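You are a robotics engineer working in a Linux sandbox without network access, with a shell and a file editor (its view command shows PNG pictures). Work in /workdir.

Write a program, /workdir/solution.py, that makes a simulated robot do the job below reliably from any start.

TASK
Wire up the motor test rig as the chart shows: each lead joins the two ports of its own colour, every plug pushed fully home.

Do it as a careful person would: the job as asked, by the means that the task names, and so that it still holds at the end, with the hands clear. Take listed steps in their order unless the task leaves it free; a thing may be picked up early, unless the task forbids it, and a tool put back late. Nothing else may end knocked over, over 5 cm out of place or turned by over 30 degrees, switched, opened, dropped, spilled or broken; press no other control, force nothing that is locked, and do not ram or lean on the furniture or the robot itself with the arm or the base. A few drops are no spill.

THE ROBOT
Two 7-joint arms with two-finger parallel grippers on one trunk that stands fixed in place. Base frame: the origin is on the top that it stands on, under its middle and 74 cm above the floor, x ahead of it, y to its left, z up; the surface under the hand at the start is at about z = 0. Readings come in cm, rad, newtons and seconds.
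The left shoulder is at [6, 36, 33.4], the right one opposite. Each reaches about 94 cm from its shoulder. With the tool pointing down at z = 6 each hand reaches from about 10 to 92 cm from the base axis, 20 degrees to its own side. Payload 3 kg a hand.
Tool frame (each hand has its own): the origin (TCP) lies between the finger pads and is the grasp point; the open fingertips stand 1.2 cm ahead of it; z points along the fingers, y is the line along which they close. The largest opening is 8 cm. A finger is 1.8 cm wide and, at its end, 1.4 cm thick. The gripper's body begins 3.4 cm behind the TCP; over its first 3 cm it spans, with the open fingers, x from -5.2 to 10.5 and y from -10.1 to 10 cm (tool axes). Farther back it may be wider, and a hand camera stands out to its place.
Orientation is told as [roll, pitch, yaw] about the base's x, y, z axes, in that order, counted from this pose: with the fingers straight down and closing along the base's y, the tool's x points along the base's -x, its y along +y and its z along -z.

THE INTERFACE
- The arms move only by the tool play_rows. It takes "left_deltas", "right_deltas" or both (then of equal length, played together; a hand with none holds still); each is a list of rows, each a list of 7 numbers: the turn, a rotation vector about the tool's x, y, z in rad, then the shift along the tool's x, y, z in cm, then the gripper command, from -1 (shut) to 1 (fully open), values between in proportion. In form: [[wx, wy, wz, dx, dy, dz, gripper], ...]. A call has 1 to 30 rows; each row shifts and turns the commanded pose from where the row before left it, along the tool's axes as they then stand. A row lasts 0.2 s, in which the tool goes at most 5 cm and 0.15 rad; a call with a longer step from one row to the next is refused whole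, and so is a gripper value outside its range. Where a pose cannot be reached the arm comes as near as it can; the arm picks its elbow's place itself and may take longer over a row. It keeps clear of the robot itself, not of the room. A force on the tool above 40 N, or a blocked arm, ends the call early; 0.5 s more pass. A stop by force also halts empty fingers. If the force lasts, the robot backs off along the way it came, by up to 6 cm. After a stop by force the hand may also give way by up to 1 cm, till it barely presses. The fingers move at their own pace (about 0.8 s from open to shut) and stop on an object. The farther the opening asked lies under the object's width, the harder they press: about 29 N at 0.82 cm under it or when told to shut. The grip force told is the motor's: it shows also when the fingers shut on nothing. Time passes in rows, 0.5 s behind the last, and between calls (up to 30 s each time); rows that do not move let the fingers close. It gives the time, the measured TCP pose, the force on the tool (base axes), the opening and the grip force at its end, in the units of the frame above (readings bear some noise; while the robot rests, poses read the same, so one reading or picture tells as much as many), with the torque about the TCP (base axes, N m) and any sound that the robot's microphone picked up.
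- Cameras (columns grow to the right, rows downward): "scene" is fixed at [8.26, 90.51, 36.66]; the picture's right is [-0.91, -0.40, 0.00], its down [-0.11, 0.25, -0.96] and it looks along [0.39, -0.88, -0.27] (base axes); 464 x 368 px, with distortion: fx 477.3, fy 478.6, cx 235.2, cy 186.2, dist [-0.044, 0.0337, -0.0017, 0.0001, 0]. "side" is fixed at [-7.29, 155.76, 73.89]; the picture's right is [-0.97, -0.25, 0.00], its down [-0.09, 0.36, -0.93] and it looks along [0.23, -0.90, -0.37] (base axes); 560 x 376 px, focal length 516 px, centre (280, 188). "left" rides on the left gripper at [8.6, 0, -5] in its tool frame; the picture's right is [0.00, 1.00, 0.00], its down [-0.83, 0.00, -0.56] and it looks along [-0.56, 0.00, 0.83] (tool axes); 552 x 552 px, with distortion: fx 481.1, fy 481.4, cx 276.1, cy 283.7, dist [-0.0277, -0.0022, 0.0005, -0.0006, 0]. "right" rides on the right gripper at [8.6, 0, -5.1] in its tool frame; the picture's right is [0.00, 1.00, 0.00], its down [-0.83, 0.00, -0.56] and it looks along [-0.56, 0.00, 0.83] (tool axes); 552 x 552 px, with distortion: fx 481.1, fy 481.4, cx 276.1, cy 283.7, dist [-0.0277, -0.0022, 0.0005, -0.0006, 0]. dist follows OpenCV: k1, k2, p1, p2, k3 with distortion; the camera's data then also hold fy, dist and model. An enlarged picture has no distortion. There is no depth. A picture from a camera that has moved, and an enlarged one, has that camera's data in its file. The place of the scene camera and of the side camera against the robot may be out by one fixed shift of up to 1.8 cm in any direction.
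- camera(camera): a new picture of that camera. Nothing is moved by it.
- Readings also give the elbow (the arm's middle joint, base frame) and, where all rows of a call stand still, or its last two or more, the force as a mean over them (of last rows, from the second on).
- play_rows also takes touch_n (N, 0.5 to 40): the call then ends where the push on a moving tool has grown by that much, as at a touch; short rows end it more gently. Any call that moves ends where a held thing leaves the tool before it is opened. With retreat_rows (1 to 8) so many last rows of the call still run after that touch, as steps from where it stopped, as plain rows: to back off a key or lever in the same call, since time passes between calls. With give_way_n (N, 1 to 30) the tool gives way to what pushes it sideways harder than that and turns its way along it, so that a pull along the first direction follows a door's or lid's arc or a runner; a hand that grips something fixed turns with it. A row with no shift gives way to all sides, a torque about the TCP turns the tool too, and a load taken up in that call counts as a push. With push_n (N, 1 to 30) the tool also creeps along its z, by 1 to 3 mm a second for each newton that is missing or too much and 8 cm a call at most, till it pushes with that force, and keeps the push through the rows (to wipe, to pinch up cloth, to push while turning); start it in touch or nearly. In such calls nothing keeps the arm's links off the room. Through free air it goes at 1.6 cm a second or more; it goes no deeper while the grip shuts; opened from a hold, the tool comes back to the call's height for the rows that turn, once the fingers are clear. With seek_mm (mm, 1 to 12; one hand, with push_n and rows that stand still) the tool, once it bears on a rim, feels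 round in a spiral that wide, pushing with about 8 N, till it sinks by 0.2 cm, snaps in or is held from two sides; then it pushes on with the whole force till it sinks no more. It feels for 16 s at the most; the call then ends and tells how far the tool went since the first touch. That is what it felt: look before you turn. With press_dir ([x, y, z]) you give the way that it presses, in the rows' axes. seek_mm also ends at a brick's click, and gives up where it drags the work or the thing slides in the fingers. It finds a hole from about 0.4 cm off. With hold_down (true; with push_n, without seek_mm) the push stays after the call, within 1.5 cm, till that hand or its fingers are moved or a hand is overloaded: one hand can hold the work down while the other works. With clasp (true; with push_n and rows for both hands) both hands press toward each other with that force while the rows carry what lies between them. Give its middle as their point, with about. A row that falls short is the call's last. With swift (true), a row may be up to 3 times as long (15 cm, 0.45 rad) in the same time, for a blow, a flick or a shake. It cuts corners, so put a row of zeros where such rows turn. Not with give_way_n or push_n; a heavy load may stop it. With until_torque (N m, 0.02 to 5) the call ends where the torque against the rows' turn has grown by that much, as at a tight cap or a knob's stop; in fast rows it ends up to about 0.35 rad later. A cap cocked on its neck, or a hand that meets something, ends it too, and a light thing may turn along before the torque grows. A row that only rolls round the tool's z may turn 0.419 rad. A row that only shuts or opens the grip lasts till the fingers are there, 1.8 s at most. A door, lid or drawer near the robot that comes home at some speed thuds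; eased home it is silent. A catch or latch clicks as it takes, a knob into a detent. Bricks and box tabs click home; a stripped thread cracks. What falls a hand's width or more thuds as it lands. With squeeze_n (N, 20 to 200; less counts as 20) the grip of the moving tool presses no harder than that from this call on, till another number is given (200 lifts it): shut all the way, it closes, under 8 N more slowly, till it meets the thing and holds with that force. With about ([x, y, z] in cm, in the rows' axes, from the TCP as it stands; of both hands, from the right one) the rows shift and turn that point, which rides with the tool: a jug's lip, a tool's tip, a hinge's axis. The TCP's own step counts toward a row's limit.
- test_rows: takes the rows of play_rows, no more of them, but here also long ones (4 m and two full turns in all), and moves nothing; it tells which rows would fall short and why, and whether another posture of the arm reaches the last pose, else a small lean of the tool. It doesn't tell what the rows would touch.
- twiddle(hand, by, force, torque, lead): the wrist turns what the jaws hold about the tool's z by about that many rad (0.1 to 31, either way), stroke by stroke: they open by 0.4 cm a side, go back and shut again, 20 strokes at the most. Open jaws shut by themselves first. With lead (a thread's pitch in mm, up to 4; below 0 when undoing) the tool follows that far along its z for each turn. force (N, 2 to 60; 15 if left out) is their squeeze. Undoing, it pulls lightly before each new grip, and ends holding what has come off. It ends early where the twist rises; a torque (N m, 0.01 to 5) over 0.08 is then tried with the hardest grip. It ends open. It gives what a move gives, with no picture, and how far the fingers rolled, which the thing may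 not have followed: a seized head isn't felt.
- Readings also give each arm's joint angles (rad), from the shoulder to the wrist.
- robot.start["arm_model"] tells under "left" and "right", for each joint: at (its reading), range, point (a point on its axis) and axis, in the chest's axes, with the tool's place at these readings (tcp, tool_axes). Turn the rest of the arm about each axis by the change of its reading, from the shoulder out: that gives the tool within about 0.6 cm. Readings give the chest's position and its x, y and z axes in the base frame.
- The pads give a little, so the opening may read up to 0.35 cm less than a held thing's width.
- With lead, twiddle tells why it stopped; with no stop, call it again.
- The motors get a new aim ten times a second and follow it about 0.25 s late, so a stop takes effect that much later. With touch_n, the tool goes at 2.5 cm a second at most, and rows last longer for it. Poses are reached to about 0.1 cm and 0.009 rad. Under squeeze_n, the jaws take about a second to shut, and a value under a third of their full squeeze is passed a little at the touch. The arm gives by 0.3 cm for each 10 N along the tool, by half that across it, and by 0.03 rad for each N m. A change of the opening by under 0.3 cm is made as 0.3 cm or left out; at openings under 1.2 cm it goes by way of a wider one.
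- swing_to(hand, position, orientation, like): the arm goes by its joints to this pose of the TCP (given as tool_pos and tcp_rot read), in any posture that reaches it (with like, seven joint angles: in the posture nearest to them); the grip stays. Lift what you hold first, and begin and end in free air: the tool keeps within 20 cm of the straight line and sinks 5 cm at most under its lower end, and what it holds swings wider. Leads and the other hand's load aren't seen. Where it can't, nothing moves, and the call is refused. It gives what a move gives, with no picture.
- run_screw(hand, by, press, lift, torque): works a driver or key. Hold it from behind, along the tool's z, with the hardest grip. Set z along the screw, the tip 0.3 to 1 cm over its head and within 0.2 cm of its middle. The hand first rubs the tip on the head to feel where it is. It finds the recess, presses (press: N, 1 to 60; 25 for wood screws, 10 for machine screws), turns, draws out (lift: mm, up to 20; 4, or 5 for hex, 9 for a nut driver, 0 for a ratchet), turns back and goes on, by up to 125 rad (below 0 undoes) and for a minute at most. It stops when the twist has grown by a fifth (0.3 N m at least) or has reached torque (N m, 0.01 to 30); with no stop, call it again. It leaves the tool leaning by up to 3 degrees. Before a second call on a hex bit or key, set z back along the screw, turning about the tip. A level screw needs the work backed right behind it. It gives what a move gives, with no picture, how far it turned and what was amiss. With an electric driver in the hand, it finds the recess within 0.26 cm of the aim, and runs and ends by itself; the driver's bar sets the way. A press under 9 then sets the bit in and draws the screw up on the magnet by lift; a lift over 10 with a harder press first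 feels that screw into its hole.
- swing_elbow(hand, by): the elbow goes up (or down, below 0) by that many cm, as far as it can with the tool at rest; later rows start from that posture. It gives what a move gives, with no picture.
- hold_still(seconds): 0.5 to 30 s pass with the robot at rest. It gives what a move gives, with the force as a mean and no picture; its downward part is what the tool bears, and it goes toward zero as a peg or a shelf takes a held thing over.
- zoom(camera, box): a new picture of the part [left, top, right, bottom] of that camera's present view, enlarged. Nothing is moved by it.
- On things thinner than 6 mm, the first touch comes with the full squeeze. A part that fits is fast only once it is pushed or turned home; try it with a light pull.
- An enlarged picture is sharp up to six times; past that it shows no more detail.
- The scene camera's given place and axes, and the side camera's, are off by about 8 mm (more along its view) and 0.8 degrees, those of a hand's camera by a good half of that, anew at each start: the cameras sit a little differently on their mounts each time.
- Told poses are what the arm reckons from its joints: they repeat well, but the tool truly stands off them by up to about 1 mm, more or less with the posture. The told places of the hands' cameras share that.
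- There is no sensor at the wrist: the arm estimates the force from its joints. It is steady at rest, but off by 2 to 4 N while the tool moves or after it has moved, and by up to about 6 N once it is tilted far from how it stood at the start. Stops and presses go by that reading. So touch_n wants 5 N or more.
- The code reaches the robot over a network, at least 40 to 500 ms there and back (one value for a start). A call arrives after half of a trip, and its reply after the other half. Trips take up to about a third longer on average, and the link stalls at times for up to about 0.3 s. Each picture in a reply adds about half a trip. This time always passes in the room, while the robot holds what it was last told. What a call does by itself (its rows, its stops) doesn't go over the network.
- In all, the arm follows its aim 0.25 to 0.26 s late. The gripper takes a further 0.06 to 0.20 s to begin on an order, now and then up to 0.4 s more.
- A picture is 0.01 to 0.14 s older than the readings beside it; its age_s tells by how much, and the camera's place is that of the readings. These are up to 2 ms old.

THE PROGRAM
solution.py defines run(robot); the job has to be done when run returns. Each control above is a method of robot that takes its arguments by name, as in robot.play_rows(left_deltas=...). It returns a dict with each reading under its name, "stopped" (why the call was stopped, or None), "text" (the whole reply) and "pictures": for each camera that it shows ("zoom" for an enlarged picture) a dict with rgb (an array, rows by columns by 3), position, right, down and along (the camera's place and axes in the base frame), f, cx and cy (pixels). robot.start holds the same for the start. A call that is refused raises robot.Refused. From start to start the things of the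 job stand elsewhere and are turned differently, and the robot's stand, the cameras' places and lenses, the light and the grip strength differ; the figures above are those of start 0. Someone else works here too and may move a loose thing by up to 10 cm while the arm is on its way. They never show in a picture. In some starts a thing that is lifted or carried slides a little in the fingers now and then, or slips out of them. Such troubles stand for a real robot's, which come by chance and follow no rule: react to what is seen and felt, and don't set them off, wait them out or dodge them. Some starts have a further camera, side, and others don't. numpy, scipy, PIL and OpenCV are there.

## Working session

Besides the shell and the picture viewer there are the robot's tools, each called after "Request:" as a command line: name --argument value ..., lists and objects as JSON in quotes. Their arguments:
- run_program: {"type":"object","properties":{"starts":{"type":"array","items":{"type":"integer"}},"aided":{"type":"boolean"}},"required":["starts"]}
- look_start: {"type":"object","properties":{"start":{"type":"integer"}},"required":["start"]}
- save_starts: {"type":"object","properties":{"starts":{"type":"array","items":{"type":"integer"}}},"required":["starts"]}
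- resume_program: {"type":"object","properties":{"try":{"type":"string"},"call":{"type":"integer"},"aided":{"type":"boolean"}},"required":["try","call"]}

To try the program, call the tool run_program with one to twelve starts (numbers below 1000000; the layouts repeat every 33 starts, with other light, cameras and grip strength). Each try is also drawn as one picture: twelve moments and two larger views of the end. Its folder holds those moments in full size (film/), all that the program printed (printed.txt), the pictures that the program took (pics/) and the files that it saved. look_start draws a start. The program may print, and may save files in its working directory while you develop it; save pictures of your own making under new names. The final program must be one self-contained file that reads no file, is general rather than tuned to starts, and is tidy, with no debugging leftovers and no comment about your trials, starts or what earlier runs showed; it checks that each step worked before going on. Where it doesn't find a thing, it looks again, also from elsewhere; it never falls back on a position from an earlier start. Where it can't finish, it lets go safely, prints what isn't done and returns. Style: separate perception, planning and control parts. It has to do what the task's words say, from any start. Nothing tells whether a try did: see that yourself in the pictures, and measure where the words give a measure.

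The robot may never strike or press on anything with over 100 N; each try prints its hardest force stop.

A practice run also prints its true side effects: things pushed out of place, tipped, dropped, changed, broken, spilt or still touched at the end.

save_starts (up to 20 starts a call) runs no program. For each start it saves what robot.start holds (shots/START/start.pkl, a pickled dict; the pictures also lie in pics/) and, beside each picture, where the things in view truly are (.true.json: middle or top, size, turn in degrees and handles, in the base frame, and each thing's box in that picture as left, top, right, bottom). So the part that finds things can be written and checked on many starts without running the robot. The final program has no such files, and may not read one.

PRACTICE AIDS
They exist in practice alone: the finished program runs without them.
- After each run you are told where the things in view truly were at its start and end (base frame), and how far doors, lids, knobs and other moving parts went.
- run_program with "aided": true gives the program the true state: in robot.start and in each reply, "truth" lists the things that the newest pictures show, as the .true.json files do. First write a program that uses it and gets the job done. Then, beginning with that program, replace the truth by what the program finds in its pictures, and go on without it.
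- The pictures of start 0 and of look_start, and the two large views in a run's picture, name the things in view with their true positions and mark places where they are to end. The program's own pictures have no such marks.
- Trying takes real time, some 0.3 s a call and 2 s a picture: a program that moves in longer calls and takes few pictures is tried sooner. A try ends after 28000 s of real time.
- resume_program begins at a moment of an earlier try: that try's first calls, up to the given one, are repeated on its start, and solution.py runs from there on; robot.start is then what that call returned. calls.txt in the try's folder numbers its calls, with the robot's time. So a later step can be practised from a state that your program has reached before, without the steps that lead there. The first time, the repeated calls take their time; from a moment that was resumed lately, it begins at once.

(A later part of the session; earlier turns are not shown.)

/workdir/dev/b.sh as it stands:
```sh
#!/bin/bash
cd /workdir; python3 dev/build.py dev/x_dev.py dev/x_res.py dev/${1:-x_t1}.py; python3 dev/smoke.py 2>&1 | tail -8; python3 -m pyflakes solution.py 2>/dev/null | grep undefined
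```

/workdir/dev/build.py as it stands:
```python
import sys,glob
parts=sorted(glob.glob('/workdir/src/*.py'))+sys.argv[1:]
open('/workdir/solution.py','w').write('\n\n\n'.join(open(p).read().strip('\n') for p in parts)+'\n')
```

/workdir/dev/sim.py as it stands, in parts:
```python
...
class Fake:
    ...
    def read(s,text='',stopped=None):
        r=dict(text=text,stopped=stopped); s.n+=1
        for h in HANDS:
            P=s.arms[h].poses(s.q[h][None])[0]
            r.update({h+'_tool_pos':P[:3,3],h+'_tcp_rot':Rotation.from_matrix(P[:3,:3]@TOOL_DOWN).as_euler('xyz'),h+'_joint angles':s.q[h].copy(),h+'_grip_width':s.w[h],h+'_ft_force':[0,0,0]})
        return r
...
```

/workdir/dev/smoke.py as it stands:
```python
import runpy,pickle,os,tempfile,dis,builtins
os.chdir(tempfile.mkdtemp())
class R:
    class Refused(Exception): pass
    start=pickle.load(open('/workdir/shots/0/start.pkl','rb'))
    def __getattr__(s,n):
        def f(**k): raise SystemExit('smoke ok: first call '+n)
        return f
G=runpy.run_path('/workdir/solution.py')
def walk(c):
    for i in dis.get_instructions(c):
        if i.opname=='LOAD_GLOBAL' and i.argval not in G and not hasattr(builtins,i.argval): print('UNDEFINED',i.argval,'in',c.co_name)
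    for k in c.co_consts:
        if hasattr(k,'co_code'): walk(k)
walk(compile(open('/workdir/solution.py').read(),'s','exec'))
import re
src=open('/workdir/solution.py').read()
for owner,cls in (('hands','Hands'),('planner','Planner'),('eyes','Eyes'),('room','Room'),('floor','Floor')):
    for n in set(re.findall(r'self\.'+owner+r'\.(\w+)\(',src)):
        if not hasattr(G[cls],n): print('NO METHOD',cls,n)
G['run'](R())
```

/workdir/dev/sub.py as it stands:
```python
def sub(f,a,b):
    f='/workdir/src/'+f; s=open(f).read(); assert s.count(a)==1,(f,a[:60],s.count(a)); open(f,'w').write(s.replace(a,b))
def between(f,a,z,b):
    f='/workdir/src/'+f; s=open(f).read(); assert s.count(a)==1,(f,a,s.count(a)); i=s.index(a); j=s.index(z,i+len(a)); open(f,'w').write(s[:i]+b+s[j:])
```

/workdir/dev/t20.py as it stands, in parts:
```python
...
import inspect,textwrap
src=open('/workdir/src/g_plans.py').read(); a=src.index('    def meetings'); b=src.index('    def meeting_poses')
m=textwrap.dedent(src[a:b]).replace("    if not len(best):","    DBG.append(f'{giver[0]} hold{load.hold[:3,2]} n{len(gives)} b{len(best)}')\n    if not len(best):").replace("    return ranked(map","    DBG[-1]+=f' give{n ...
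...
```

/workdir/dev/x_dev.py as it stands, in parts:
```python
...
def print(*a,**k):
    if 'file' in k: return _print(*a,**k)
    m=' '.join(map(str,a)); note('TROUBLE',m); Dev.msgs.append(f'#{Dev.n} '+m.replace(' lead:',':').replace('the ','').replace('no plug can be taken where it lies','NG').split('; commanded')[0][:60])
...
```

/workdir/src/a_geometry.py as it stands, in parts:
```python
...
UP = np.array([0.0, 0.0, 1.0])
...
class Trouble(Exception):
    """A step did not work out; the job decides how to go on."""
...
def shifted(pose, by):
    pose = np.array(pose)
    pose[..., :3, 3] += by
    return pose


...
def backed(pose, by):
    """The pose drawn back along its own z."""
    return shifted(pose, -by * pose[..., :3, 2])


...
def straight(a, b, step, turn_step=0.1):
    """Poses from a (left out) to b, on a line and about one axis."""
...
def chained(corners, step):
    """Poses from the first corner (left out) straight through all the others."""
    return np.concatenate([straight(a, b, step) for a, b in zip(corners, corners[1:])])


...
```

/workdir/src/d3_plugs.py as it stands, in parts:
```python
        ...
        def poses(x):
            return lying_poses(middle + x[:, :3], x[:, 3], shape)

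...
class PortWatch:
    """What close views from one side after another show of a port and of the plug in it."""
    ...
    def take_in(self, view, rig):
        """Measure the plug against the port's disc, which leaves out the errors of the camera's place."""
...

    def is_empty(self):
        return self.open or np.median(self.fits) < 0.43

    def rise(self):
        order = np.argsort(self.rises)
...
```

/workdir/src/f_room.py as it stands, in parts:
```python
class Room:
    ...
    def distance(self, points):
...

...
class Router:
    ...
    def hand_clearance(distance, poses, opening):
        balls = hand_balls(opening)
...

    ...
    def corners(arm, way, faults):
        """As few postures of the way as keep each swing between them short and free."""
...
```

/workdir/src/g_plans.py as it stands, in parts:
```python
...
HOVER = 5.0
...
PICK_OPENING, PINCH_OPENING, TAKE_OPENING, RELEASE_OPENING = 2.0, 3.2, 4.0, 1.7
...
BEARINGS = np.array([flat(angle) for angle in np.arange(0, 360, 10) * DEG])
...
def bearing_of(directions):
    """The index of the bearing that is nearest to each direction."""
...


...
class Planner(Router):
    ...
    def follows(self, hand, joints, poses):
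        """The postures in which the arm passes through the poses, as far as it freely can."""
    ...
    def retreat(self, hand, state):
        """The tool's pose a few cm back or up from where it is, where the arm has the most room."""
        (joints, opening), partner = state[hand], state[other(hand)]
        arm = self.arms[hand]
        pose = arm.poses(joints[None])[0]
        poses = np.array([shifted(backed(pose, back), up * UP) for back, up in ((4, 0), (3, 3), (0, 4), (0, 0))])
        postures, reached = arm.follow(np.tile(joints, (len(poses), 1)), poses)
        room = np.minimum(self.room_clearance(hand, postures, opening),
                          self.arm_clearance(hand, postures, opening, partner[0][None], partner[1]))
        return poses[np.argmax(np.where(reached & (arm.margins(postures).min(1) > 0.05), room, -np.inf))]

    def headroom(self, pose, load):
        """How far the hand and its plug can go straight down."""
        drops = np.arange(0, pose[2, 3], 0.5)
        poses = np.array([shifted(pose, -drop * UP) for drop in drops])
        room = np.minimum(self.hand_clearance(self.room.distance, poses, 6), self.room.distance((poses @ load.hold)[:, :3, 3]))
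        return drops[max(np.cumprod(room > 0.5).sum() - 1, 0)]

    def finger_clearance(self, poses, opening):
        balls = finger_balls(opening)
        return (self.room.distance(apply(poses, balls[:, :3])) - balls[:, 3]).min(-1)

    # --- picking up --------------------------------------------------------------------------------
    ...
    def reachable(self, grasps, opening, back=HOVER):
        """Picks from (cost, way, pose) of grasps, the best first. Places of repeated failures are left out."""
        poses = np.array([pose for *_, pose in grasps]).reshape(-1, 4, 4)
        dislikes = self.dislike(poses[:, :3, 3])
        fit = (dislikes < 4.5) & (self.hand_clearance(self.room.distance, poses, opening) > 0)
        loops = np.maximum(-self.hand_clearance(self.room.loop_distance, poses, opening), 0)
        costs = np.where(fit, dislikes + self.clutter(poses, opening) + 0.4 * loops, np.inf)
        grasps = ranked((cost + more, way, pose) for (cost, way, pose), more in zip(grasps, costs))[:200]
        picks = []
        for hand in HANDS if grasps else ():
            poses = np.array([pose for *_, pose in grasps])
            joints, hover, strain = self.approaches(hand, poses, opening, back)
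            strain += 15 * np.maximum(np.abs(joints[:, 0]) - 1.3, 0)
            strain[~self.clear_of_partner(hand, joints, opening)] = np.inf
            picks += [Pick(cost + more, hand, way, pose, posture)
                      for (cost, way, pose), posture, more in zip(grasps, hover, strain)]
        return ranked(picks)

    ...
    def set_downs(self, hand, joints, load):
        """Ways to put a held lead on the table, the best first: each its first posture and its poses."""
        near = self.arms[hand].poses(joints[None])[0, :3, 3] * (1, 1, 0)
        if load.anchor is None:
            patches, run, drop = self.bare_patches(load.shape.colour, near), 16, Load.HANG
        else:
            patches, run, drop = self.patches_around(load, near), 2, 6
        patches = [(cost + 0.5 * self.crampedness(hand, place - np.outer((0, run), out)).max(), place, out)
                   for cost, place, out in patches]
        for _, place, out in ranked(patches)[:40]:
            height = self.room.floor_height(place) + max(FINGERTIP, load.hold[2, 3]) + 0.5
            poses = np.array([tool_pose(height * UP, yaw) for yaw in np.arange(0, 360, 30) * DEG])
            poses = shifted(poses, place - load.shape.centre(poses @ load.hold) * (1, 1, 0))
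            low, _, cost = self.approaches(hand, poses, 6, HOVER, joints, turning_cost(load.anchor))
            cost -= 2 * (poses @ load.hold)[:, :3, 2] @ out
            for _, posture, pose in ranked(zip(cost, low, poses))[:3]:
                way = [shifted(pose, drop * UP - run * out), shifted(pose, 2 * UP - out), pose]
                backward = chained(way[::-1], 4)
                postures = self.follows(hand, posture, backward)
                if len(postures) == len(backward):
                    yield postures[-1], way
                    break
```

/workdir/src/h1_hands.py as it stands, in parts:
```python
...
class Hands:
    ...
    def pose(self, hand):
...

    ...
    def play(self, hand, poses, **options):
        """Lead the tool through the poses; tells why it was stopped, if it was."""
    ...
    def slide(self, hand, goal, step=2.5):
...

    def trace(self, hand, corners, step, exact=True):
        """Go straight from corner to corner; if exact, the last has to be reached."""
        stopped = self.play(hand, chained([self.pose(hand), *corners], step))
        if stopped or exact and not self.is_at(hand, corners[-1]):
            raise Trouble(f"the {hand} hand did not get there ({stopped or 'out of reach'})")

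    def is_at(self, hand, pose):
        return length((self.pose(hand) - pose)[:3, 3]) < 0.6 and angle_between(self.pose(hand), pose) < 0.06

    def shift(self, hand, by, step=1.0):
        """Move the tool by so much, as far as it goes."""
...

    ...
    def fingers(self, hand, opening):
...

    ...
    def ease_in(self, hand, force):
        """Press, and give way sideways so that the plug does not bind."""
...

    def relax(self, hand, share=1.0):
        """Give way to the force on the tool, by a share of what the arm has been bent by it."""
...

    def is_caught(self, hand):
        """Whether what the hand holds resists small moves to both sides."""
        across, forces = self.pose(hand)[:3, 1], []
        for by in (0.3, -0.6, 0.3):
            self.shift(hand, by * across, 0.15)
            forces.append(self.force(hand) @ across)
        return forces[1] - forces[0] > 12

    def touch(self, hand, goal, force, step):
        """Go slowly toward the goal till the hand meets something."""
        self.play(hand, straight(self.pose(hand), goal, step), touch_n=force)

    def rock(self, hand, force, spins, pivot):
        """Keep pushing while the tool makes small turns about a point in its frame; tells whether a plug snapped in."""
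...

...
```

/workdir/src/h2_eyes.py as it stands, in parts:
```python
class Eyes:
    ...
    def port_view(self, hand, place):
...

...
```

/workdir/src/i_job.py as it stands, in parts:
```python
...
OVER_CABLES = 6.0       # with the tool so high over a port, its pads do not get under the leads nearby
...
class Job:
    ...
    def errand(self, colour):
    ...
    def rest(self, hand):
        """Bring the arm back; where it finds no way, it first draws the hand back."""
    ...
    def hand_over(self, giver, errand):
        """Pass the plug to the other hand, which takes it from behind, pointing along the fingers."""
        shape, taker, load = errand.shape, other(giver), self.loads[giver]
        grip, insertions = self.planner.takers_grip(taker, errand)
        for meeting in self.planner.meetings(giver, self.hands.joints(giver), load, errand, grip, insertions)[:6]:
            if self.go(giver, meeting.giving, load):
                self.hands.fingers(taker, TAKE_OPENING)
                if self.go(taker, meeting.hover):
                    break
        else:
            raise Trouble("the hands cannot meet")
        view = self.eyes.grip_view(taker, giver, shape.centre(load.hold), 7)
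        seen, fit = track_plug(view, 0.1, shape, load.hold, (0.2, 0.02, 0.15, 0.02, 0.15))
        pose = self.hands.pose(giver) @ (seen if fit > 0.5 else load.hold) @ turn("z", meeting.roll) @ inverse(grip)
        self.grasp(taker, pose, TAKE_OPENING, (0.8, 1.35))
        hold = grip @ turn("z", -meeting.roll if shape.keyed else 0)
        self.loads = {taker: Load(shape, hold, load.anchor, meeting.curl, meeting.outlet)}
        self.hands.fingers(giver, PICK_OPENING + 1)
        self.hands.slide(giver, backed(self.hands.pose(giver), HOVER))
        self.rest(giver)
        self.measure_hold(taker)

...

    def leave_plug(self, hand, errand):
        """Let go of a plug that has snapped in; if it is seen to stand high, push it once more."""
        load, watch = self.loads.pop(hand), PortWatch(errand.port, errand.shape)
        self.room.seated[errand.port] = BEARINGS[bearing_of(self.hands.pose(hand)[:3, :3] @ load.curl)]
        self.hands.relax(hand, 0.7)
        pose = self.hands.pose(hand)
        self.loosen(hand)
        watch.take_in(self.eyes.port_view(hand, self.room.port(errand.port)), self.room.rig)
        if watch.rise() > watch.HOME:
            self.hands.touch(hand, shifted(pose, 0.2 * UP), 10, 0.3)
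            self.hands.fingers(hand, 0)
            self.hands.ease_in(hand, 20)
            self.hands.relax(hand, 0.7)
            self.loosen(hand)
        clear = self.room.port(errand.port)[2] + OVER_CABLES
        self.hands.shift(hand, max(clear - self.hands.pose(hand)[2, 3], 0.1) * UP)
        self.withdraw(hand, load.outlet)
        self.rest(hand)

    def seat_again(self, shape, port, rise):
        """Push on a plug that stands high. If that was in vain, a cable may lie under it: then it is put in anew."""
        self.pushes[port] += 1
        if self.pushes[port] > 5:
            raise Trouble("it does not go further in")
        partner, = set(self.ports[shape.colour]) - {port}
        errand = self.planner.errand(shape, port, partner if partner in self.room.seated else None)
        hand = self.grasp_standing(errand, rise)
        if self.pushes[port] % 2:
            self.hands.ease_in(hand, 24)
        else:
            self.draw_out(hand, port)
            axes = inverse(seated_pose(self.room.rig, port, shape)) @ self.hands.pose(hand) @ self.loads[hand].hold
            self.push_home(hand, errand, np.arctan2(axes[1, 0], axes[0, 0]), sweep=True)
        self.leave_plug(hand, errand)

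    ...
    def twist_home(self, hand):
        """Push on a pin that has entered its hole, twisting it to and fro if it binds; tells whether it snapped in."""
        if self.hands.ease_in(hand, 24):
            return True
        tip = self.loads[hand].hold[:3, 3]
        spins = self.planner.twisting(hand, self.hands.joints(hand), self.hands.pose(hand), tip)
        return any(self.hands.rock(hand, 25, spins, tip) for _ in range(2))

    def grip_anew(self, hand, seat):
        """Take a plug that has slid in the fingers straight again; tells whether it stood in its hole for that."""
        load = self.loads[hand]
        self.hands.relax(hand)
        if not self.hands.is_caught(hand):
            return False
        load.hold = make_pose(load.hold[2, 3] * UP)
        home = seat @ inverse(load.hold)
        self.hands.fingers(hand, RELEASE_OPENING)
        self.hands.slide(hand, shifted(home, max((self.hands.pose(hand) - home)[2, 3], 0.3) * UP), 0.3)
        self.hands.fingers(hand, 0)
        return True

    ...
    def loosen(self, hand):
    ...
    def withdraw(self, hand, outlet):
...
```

```bash
cd /workdir && cat > dev/ca.py <<'E'
import re,glob,sys,numpy as np
out=[]
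for d in sorted(glob.glob('/workdir/runs/'+sys.argv[1])):
    try: L=open(d+'/log.txt').read().splitlines()
    except: continue
    for i,l in enumerate(L):
        if l.strip().startswith('caught'):
            try:
                def P(l):
                    a=re.findall(r'\[([^\]]*)\]',l); return [np.array(x.split(),float) for x in a[:3]]
                a,b=P(L[i-3]),P(L[i-2]); y=np.radians(a[1][2]); ac=np.array([-np.sin(y),np.cos(y),0])
                nxt=[m for m in L[i+1:i+12] if 'snap' in m]
                out.append((round((b[2]-a[2])@ac,1),d[-11:],re.search(r'#\d+',L[i-2]).group(),a[0].tolist(),l.strip()[7:],'snap' if nxt else ''))
            except Exception as e: pass
for o in sorted(out): print(*o)
E
python3 dev/ca.py '0[67]*' | cut -c1-100 | awk 'NR<=45'; python3 dev/ca.py '0[67]*' | wc -l
```

```text
10.0 076_start61 #1716 [36.23, 6.84, 5.16] False 
10.3 077_start73 #815 [39.58, 6.68, 5.59] False snap
10.5 074_start15 #438 [34.74, -5.38, 5.86] False 
10.7 077_start73 #802 [39.69, 6.82, 5.38] False 
10.8 077_start71 #294 [34.92, -10.77, 5.8] False 
11.0 074_start15 #262 [37.79, 0.38, 5.13] False 
11.3 076_start63 #237 [37.58, 0.58, 5.38] False snap
12.0 /074_start5 #273 [37.61, -4.72, 5.32] True 
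12.0 /074_start6 #1454 [27.25, 0.36, 5.0] True 
12.0 077_start79 #142 [40.73, 0.36, 5.08] False 
12.2 077_start71 #307 [34.91, -10.75, 5.76] False 
12.5 074_start15 #419 [34.88, -5.53, 5.88] True 
12.5 077_start75 #481 [34.91, -5.57, 5.84] True snap
12.7 076_start67 #1323 [40.64, 0.35, 5.0] True 
12.8 076_start67 #1285 [40.5, 0.24, 5.36] True 
13.3 076_start66 #238 [37.82, 0.27, 5.16] True snap
13.4 /074_start6 #1238 [29.53, 6.65, 5.13] True snap
13.4 074_start15 #400 [35.19, -5.68, 5.89] True 
13.4 076_start61 #1748 [36.26, 6.97, 5.11] True snap
13.4 076_start67 #1342 [40.61, 0.29, 5.01] True snap
13.4 077_start71 #320 [34.83, -10.66, 5.8] True snap
13.5 074_start15 #979 [29.28, 16.21, 4.57] True 
13.5 077_start78 #313 [34.72, -5.83, 5.79] True snap
13.7 074_start15 #451 [34.7, -5.4, 5.9] True snap
14.0 /074_start5 #311 [37.75, -4.76, 5.01] True 
14.0 075_start50 #148 [40.58, 0.34, 5.12] True 
14.0 076_start68 #140 [40.48, 0.35, 5.05] True 
14.1 /074_start5 #292 [37.72, -4.72, 5.02] True 
14.1 076_start61 #1165 [39.73, 6.94, 5.04] True 
14.1 076_start67 #1304 [40.65, 0.35, 5.05] True 
14.1 077_start78 #294 [35.11, -5.39, 6.14] True 
14.8 076_start61 #1697 [36.14, 6.74, 5.22] True 
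14.8 076_start61 #1729 [36.21, 6.85, 5.08] True 
15.0 /074_start5 #330 [37.77, -4.74, 5.05] True snap
15.0 074_start24 #308 [34.64, -5.5, 5.81] True snap
15.0 077_start75 #285 [40.78, 0.29, 5.04] True 
15.0 077_start75 #565 [34.55, 0.24, 4.92] True 
15.6 076_start69 #989 [36.15, 6.93, 5.16] True snap
16.0 074_start27 #144 [40.47, 0.28, 5.09] True snap
16.3 074_start25 #898 [39.58, 1.77, 5.08] True snap
17.0 074_start27 #414 [35.2, 0.26, 5.0] True snap
17.0 077_start75 #546 [34.88, 0.28, 5.06] True 
17.7 076_start61 #1184 [39.5, 7.11, 5.12] True 
18.4 076_start61 #1366 [39.68, 7.41, 4.05] True 
19.1 076_start69 #1327 [37.47, -5.64, 5.33] True snap
46
```

```bash
cd /workdir && cat > /tmp/e1.py <<'E'
exec(open('/workdir/dev/sub.py').read())
sub('h1_hands.py','forces[1] - forces[0] > 12','forces[1] - forces[0] > 8')
between('h1_hands.py','    def trace(self, hand, corners, step, exact=True):','    def is_at(','''    def trace(self, hand, corners, step, exact=True):
        """Go straight from corner to corner; if exact, the last has to be reached."""
        stopped = self.play(hand, chained([self.pose(hand), *corners], step))
        if exact and not stopped and not self.is_at(hand, corners[-1]):     # an arm that began bent ends beside it
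            stopped = self.play(hand, straight(self.pose(hand), corners[-1], step))
        if stopped or exact and not self.is_at(hand, corners[-1]):
            raise Trouble(f"the {hand} hand did not get there ({stopped or 'out of reach'})")

''')
sub('h1_hands.py','''        """Go slowly toward the goal till the hand meets something."""
        self.play(''','''        """Go slowly toward the goal till the hand meets something; tells whether it did."""
        return self.play(''')
between('i_job.py','    def leave_plug(self, hand, errand):','    def seat_again(','''    def leave_plug(self, hand, errand):
        """Take a plug that has snapped in straight between the fingers, press it right down, and let go of it."""
        load, watch = self.loads.pop(hand), PortWatch(errand.port, errand.shape)
        port = self.room.port(errand.port)
        self.room.seated[errand.port] = BEARINGS[bearing_of(self.hands.pose(hand)[:3, :3] @ load.curl)]
        self.hands.relax(hand, 0.7)
        self.hands.fingers(hand, RELEASE_OPENING)
        self.hands.shift(hand, 0.1 * UP)
        self.hands.fingers(hand, 0)
        self.hands.ease_in(hand, 20)
        self.hands.relax(hand, 0.7)
        self.loosen(hand)
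        watch.take_in(self.eyes.port_view(hand, port), self.room.rig)
        self.hands.shift(hand, max(port[2] + OVER_CABLES - self.hands.pose(hand)[2, 3], 0.1) * UP)
        self.withdraw(hand, load.outlet)
        self.rest(hand)
        if watch.is_amiss():
            raise Trouble("the plug does not look home")

''')
sub('d3_plugs.py','''    def is_empty(self):''','''    def is_amiss(self):
        """Whether a single view gives cause to look again."""
        return self.open or self.rise() > 1.5 * self.HOME and max(self.fits) > 0.5

    def is_empty(self):''')
sub('i_job.py','''        return any(self.hands.rock(hand, 25, spins, tip) for _ in range(2))''','''        return any(not self.hands.reading["stopped"] and self.hands.rock(hand, 25, spins, tip) for _ in range(2))''')
sub('i_job.py','''        self.hands.fingers(hand, RELEASE_OPENING)
        self.hands.slide(hand, shifted(home, max((self.hands.pose(hand) - home)[2, 3], 0.3) * UP), 0.3)
''','''        rise = max((self.hands.pose(hand) - home)[2, 3], 0.3, 0.45 - self.planner.finger_clearance(home, 1.1))
        self.hands.fingers(hand, RELEASE_OPENING)
        self.hands.slide(hand, shifted(home, rise * UP), 0.3)
''')
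sub('i_job.py','''        self.hands.fingers(giver, PICK_OPENING + 1)
        self.hands.slide(giver, backed(self.hands.pose(giver), HOVER))
        self.rest(giver)
''','''        away = backed(self.hands.pose(giver), HOVER)
        for opening in PICK_OPENING + np.array((1, 2.5)):
            self.hands.fingers(giver, opening)
            if not self.hands.touch(giver, away, 10, 0.5):
                break
        self.rest(giver)
''')
sub('g_plans.py','''        return poses[np.argmax(np.where(reached''','''        room[-1] = min(room[-1], 0.5)
        return poses[np.argmax(np.where(reached''')
between('g_plans.py','    def headroom(self, pose, load):','    def finger_clearance(','''    def headroom(self, pose, load):
        """How far the hand and its plug can go straight down."""
        drops = np.arange(0, pose[2, 3], 0.5)
        room = self.load_clearance(np.array([shifted(pose, -drop * UP) for drop in drops]), load, 6)
        return drops[max(np.cumprod(room > 0.5).sum() - 1, 0)]

    def load_clearance(self, poses, load, opening=1.1):
        return np.minimum(self.hand_clearance(self.room.distance, poses, opening),
                          self.room.distance((poses @ load.hold)[:, :3, 3]))

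''')
sub('g_plans.py','''                postures = self.follows(hand, posture, backward)
                if len(postures) == len(backward):
''','''                postures = self.follows(hand, posture, backward)
                if len(postures) == len(backward) and self.load_clearance(chained(way, 0.5), load).min() > 0.2:
''')
sub('g_plans.py','''        fit = (dislikes < 4.5) & (self.hand_clearance(self.room.distance, poses, opening) > 0)
''','''        fit = (dislikes < 4.5) & (self.hand_clearance(self.room.distance, poses, opening) > 0)
        for far in np.arange(0.7, back, 0.7):
            fit &= self.finger_clearance(backed(poses, far), opening) > 0
''')
E
python3 /tmp/e1.py && grep -n "def chained" -A8 src/a_geometry.py && grep -n "def straight" -A10 src/a_geometry.py && grep -n "def backed" -A4 src/a_geometry.py; cat dev/x_t1.py; cat dev/x_res.py; ls dev/x_*
```

```text
112:def chained(corners, step):
113-    """Poses from the first corner (left out) straight through all the others."""
114-    return np.concatenate([straight(a, b, step) for a, b in zip(corners, corners[1:])])
115-
116-
117-def box_distance(points, low, high):
118-    """Signed distance from points to an axis-parallel box."""
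119-    outside = np.maximum(np.subtract(low, points), np.subtract(points, high))
120-    return length(np.maximum(outside, 0)) + np.minimum(outside.max(-1), 0)
103:def straight(a, b, step, turn_step=0.1):
104-    """Poses from a (left out) to b, on a line and about one axis."""
105-    spin = Rotation.from_matrix(b[:3, :3] @ a[:3, :3].T).as_rotvec()
106-    shift = b[:3, 3] - a[:3, 3]
107-    count = int(np.ceil(max(length(shift) / step, length(spin) / turn_step, 1e-3)))
108-    return np.array([make_pose(a[:3, 3] + s * shift, Rotation.from_rotvec(s * spin).as_matrix() @ a[:3, :3])
109-                     for s in np.arange(1, count + 1) / count])
110-
111-
112-def chained(corners, step):
113-    """Poses from the first corner (left out) straight through all the others."""
85:def backed(pose, by):
86-    """The pose drawn back along its own z."""
87-    return shifted(pose, -by * pose[..., :3, 2])
88-
89-
def run(robot):
    def body(job):
        job.ROUNDS=4; job.ATTEMPTS=5; job.wire_up()
    dev_run(robot,body)
    _print(len(Dev.job.room.seated),Dev.job.undone(),' / '.join(Dev.msgs)[:600])
MODEL={'left': {'at': [-0.16424, -0.19181, 0.00349, 2.44625, 0.00087, 0.88837, -0.16144], 'range': [[-2.86234, 2.86234], [-1.72788, 1.72788], [-2.86234, 2.86234], [0.10472, 3.03687], [-2.86234, 2.86234], [-0.57596, 3.12414], [-3.64774, 2.07694]], 'point': [[6.0, 36.0, 0.0], [6.0, 36.0, 0.0], [0.06, 35.01, 31.02], [8.05, 36.31, 32.6], [42.58, 41.93, 14.74], [42.58, 41.93, 14.74], [51.25, 43.34, 4.03]], 'axis': [[0.0, 0.0, -1.0], [-0.1635, 0.9865, 0.0], [0.1881, 0.0312, -0.9817], [-0.1602, 0.9871, 0.0007], [-0.7652, -0.1246, 0.6316], [-0.1608, 0.987, -0.0001], [0.0011, 0.0003, 1.0]], 'slides': [False, False, False, False, False, False, False], 'tcp': [51.24, 43.33, -5.97], 'tool_axes':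 [[-1.0, 0.0, 0.0011], [0.0, 1.0, -0.0003], [-0.0011, -0.0003, -1.0]]}, 'right': {'at': [0.31119, -0.07278, 0.09826, 2.17747, 0.00855, 1.03515, 0.40352], 'range': [[-2.86234, 2.86234], [-1.72788, 1.72788], [-2.86234, 2.86234], [0.10472, 3.03687], [-2.86234, 2.86234], [-0.57596, 3.12414], [-3.64774, 2.07694]], 'point': [[6.0, -36.0, 0.0], [6.0, -36.0, 0.0], [3.81, -36.7, 31.52], [11.36, -33.43, 32.12], [45.57, -18.69, 19.66], [45.57, -18.69, 19.66], [53.67, -15.21, 8.98]], 'axis': [[0.0, 0.0, 1.0], [-0.3063, 0.9519, 0.0], [-0.0693, -0.0223, 0.9973], [-0.3979, 0.9174, -0.0071], [0.791, 0.3391, -0.5092], [-0.3939, 0.9192, 0.0003], [0.0012, 0.0008, -1.0]], 'slides': [False, False, False, False, False, False, False], 'tcp': [53.68, -15.2, -1.02], 'tool_axes': [[-1.0, -0.0013, -0.0012], [-0.0013, 1.0, 0.0008], [0.0012, 0.0008, -1.0]]}}
def resumed(robot):
    robot.start.setdefault('arm_model',MODEL); P=robot.start['pictures']=dict(robot.start.get('pictures') or {})
    for c in ('left','right'): P[c]=robot.camera(camera=c)['pictures'][c]
    for k,v in {'chest position': [0.01, 0.0, 33.41], 'chest axes': [[1.0, 0.0004, 0.0], [-0.0004, 1.0, 0.0], [0.0, 0.0, 1.0]]}.items(): robot.start.setdefault(k,v)
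    return robot
dev/x_dev.py
dev/x_e1.py
dev/x_e10.py
dev/x_e11.py
dev/x_e12.py
dev/x_e2.py
dev/x_e3.py
dev/x_e4.py
dev/x_e5.py
dev/x_e6.py
dev/x_e7.py
dev/x_e8.py
dev/x_e9.py
dev/x_film.py
dev/x_pop.py
dev/x_res.py
dev/x_survey.py
dev/x_t1.py
dev/x_t2.py
dev/x_t3.py
```

```bash
cd /workdir && cat dev/sims.sh; (timeout 550 bash dev/sims.sh 3 11 2>&1 | tail -12 | cut -c1-200); bash dev/b.sh x_t1; cp -r src dev/bak/src_078
```

```text
#!/bin/bash
cd /workdir; export OMP_NUM_THREADS=1 OPENBLAS_NUM_THREADS=1
printf '%s\n' "$@" | xargs -P2 -n1 python3 dev/sim.py 2>&1 | sed -e 's/there is no way to the/NW/g; s/arm found no way back/NB/g; s/   set down/ sd/g; s/hand did not get there/NT/g; s/the //g' | cut -c1-420 | sort -n
3 12 60s bl190 ye260 or270 wh170 re210 bl190 | 
11 12 45s bl190 ye230 or270 wh220 re200 bl80 | 
smoke ok: first call play_rows
```

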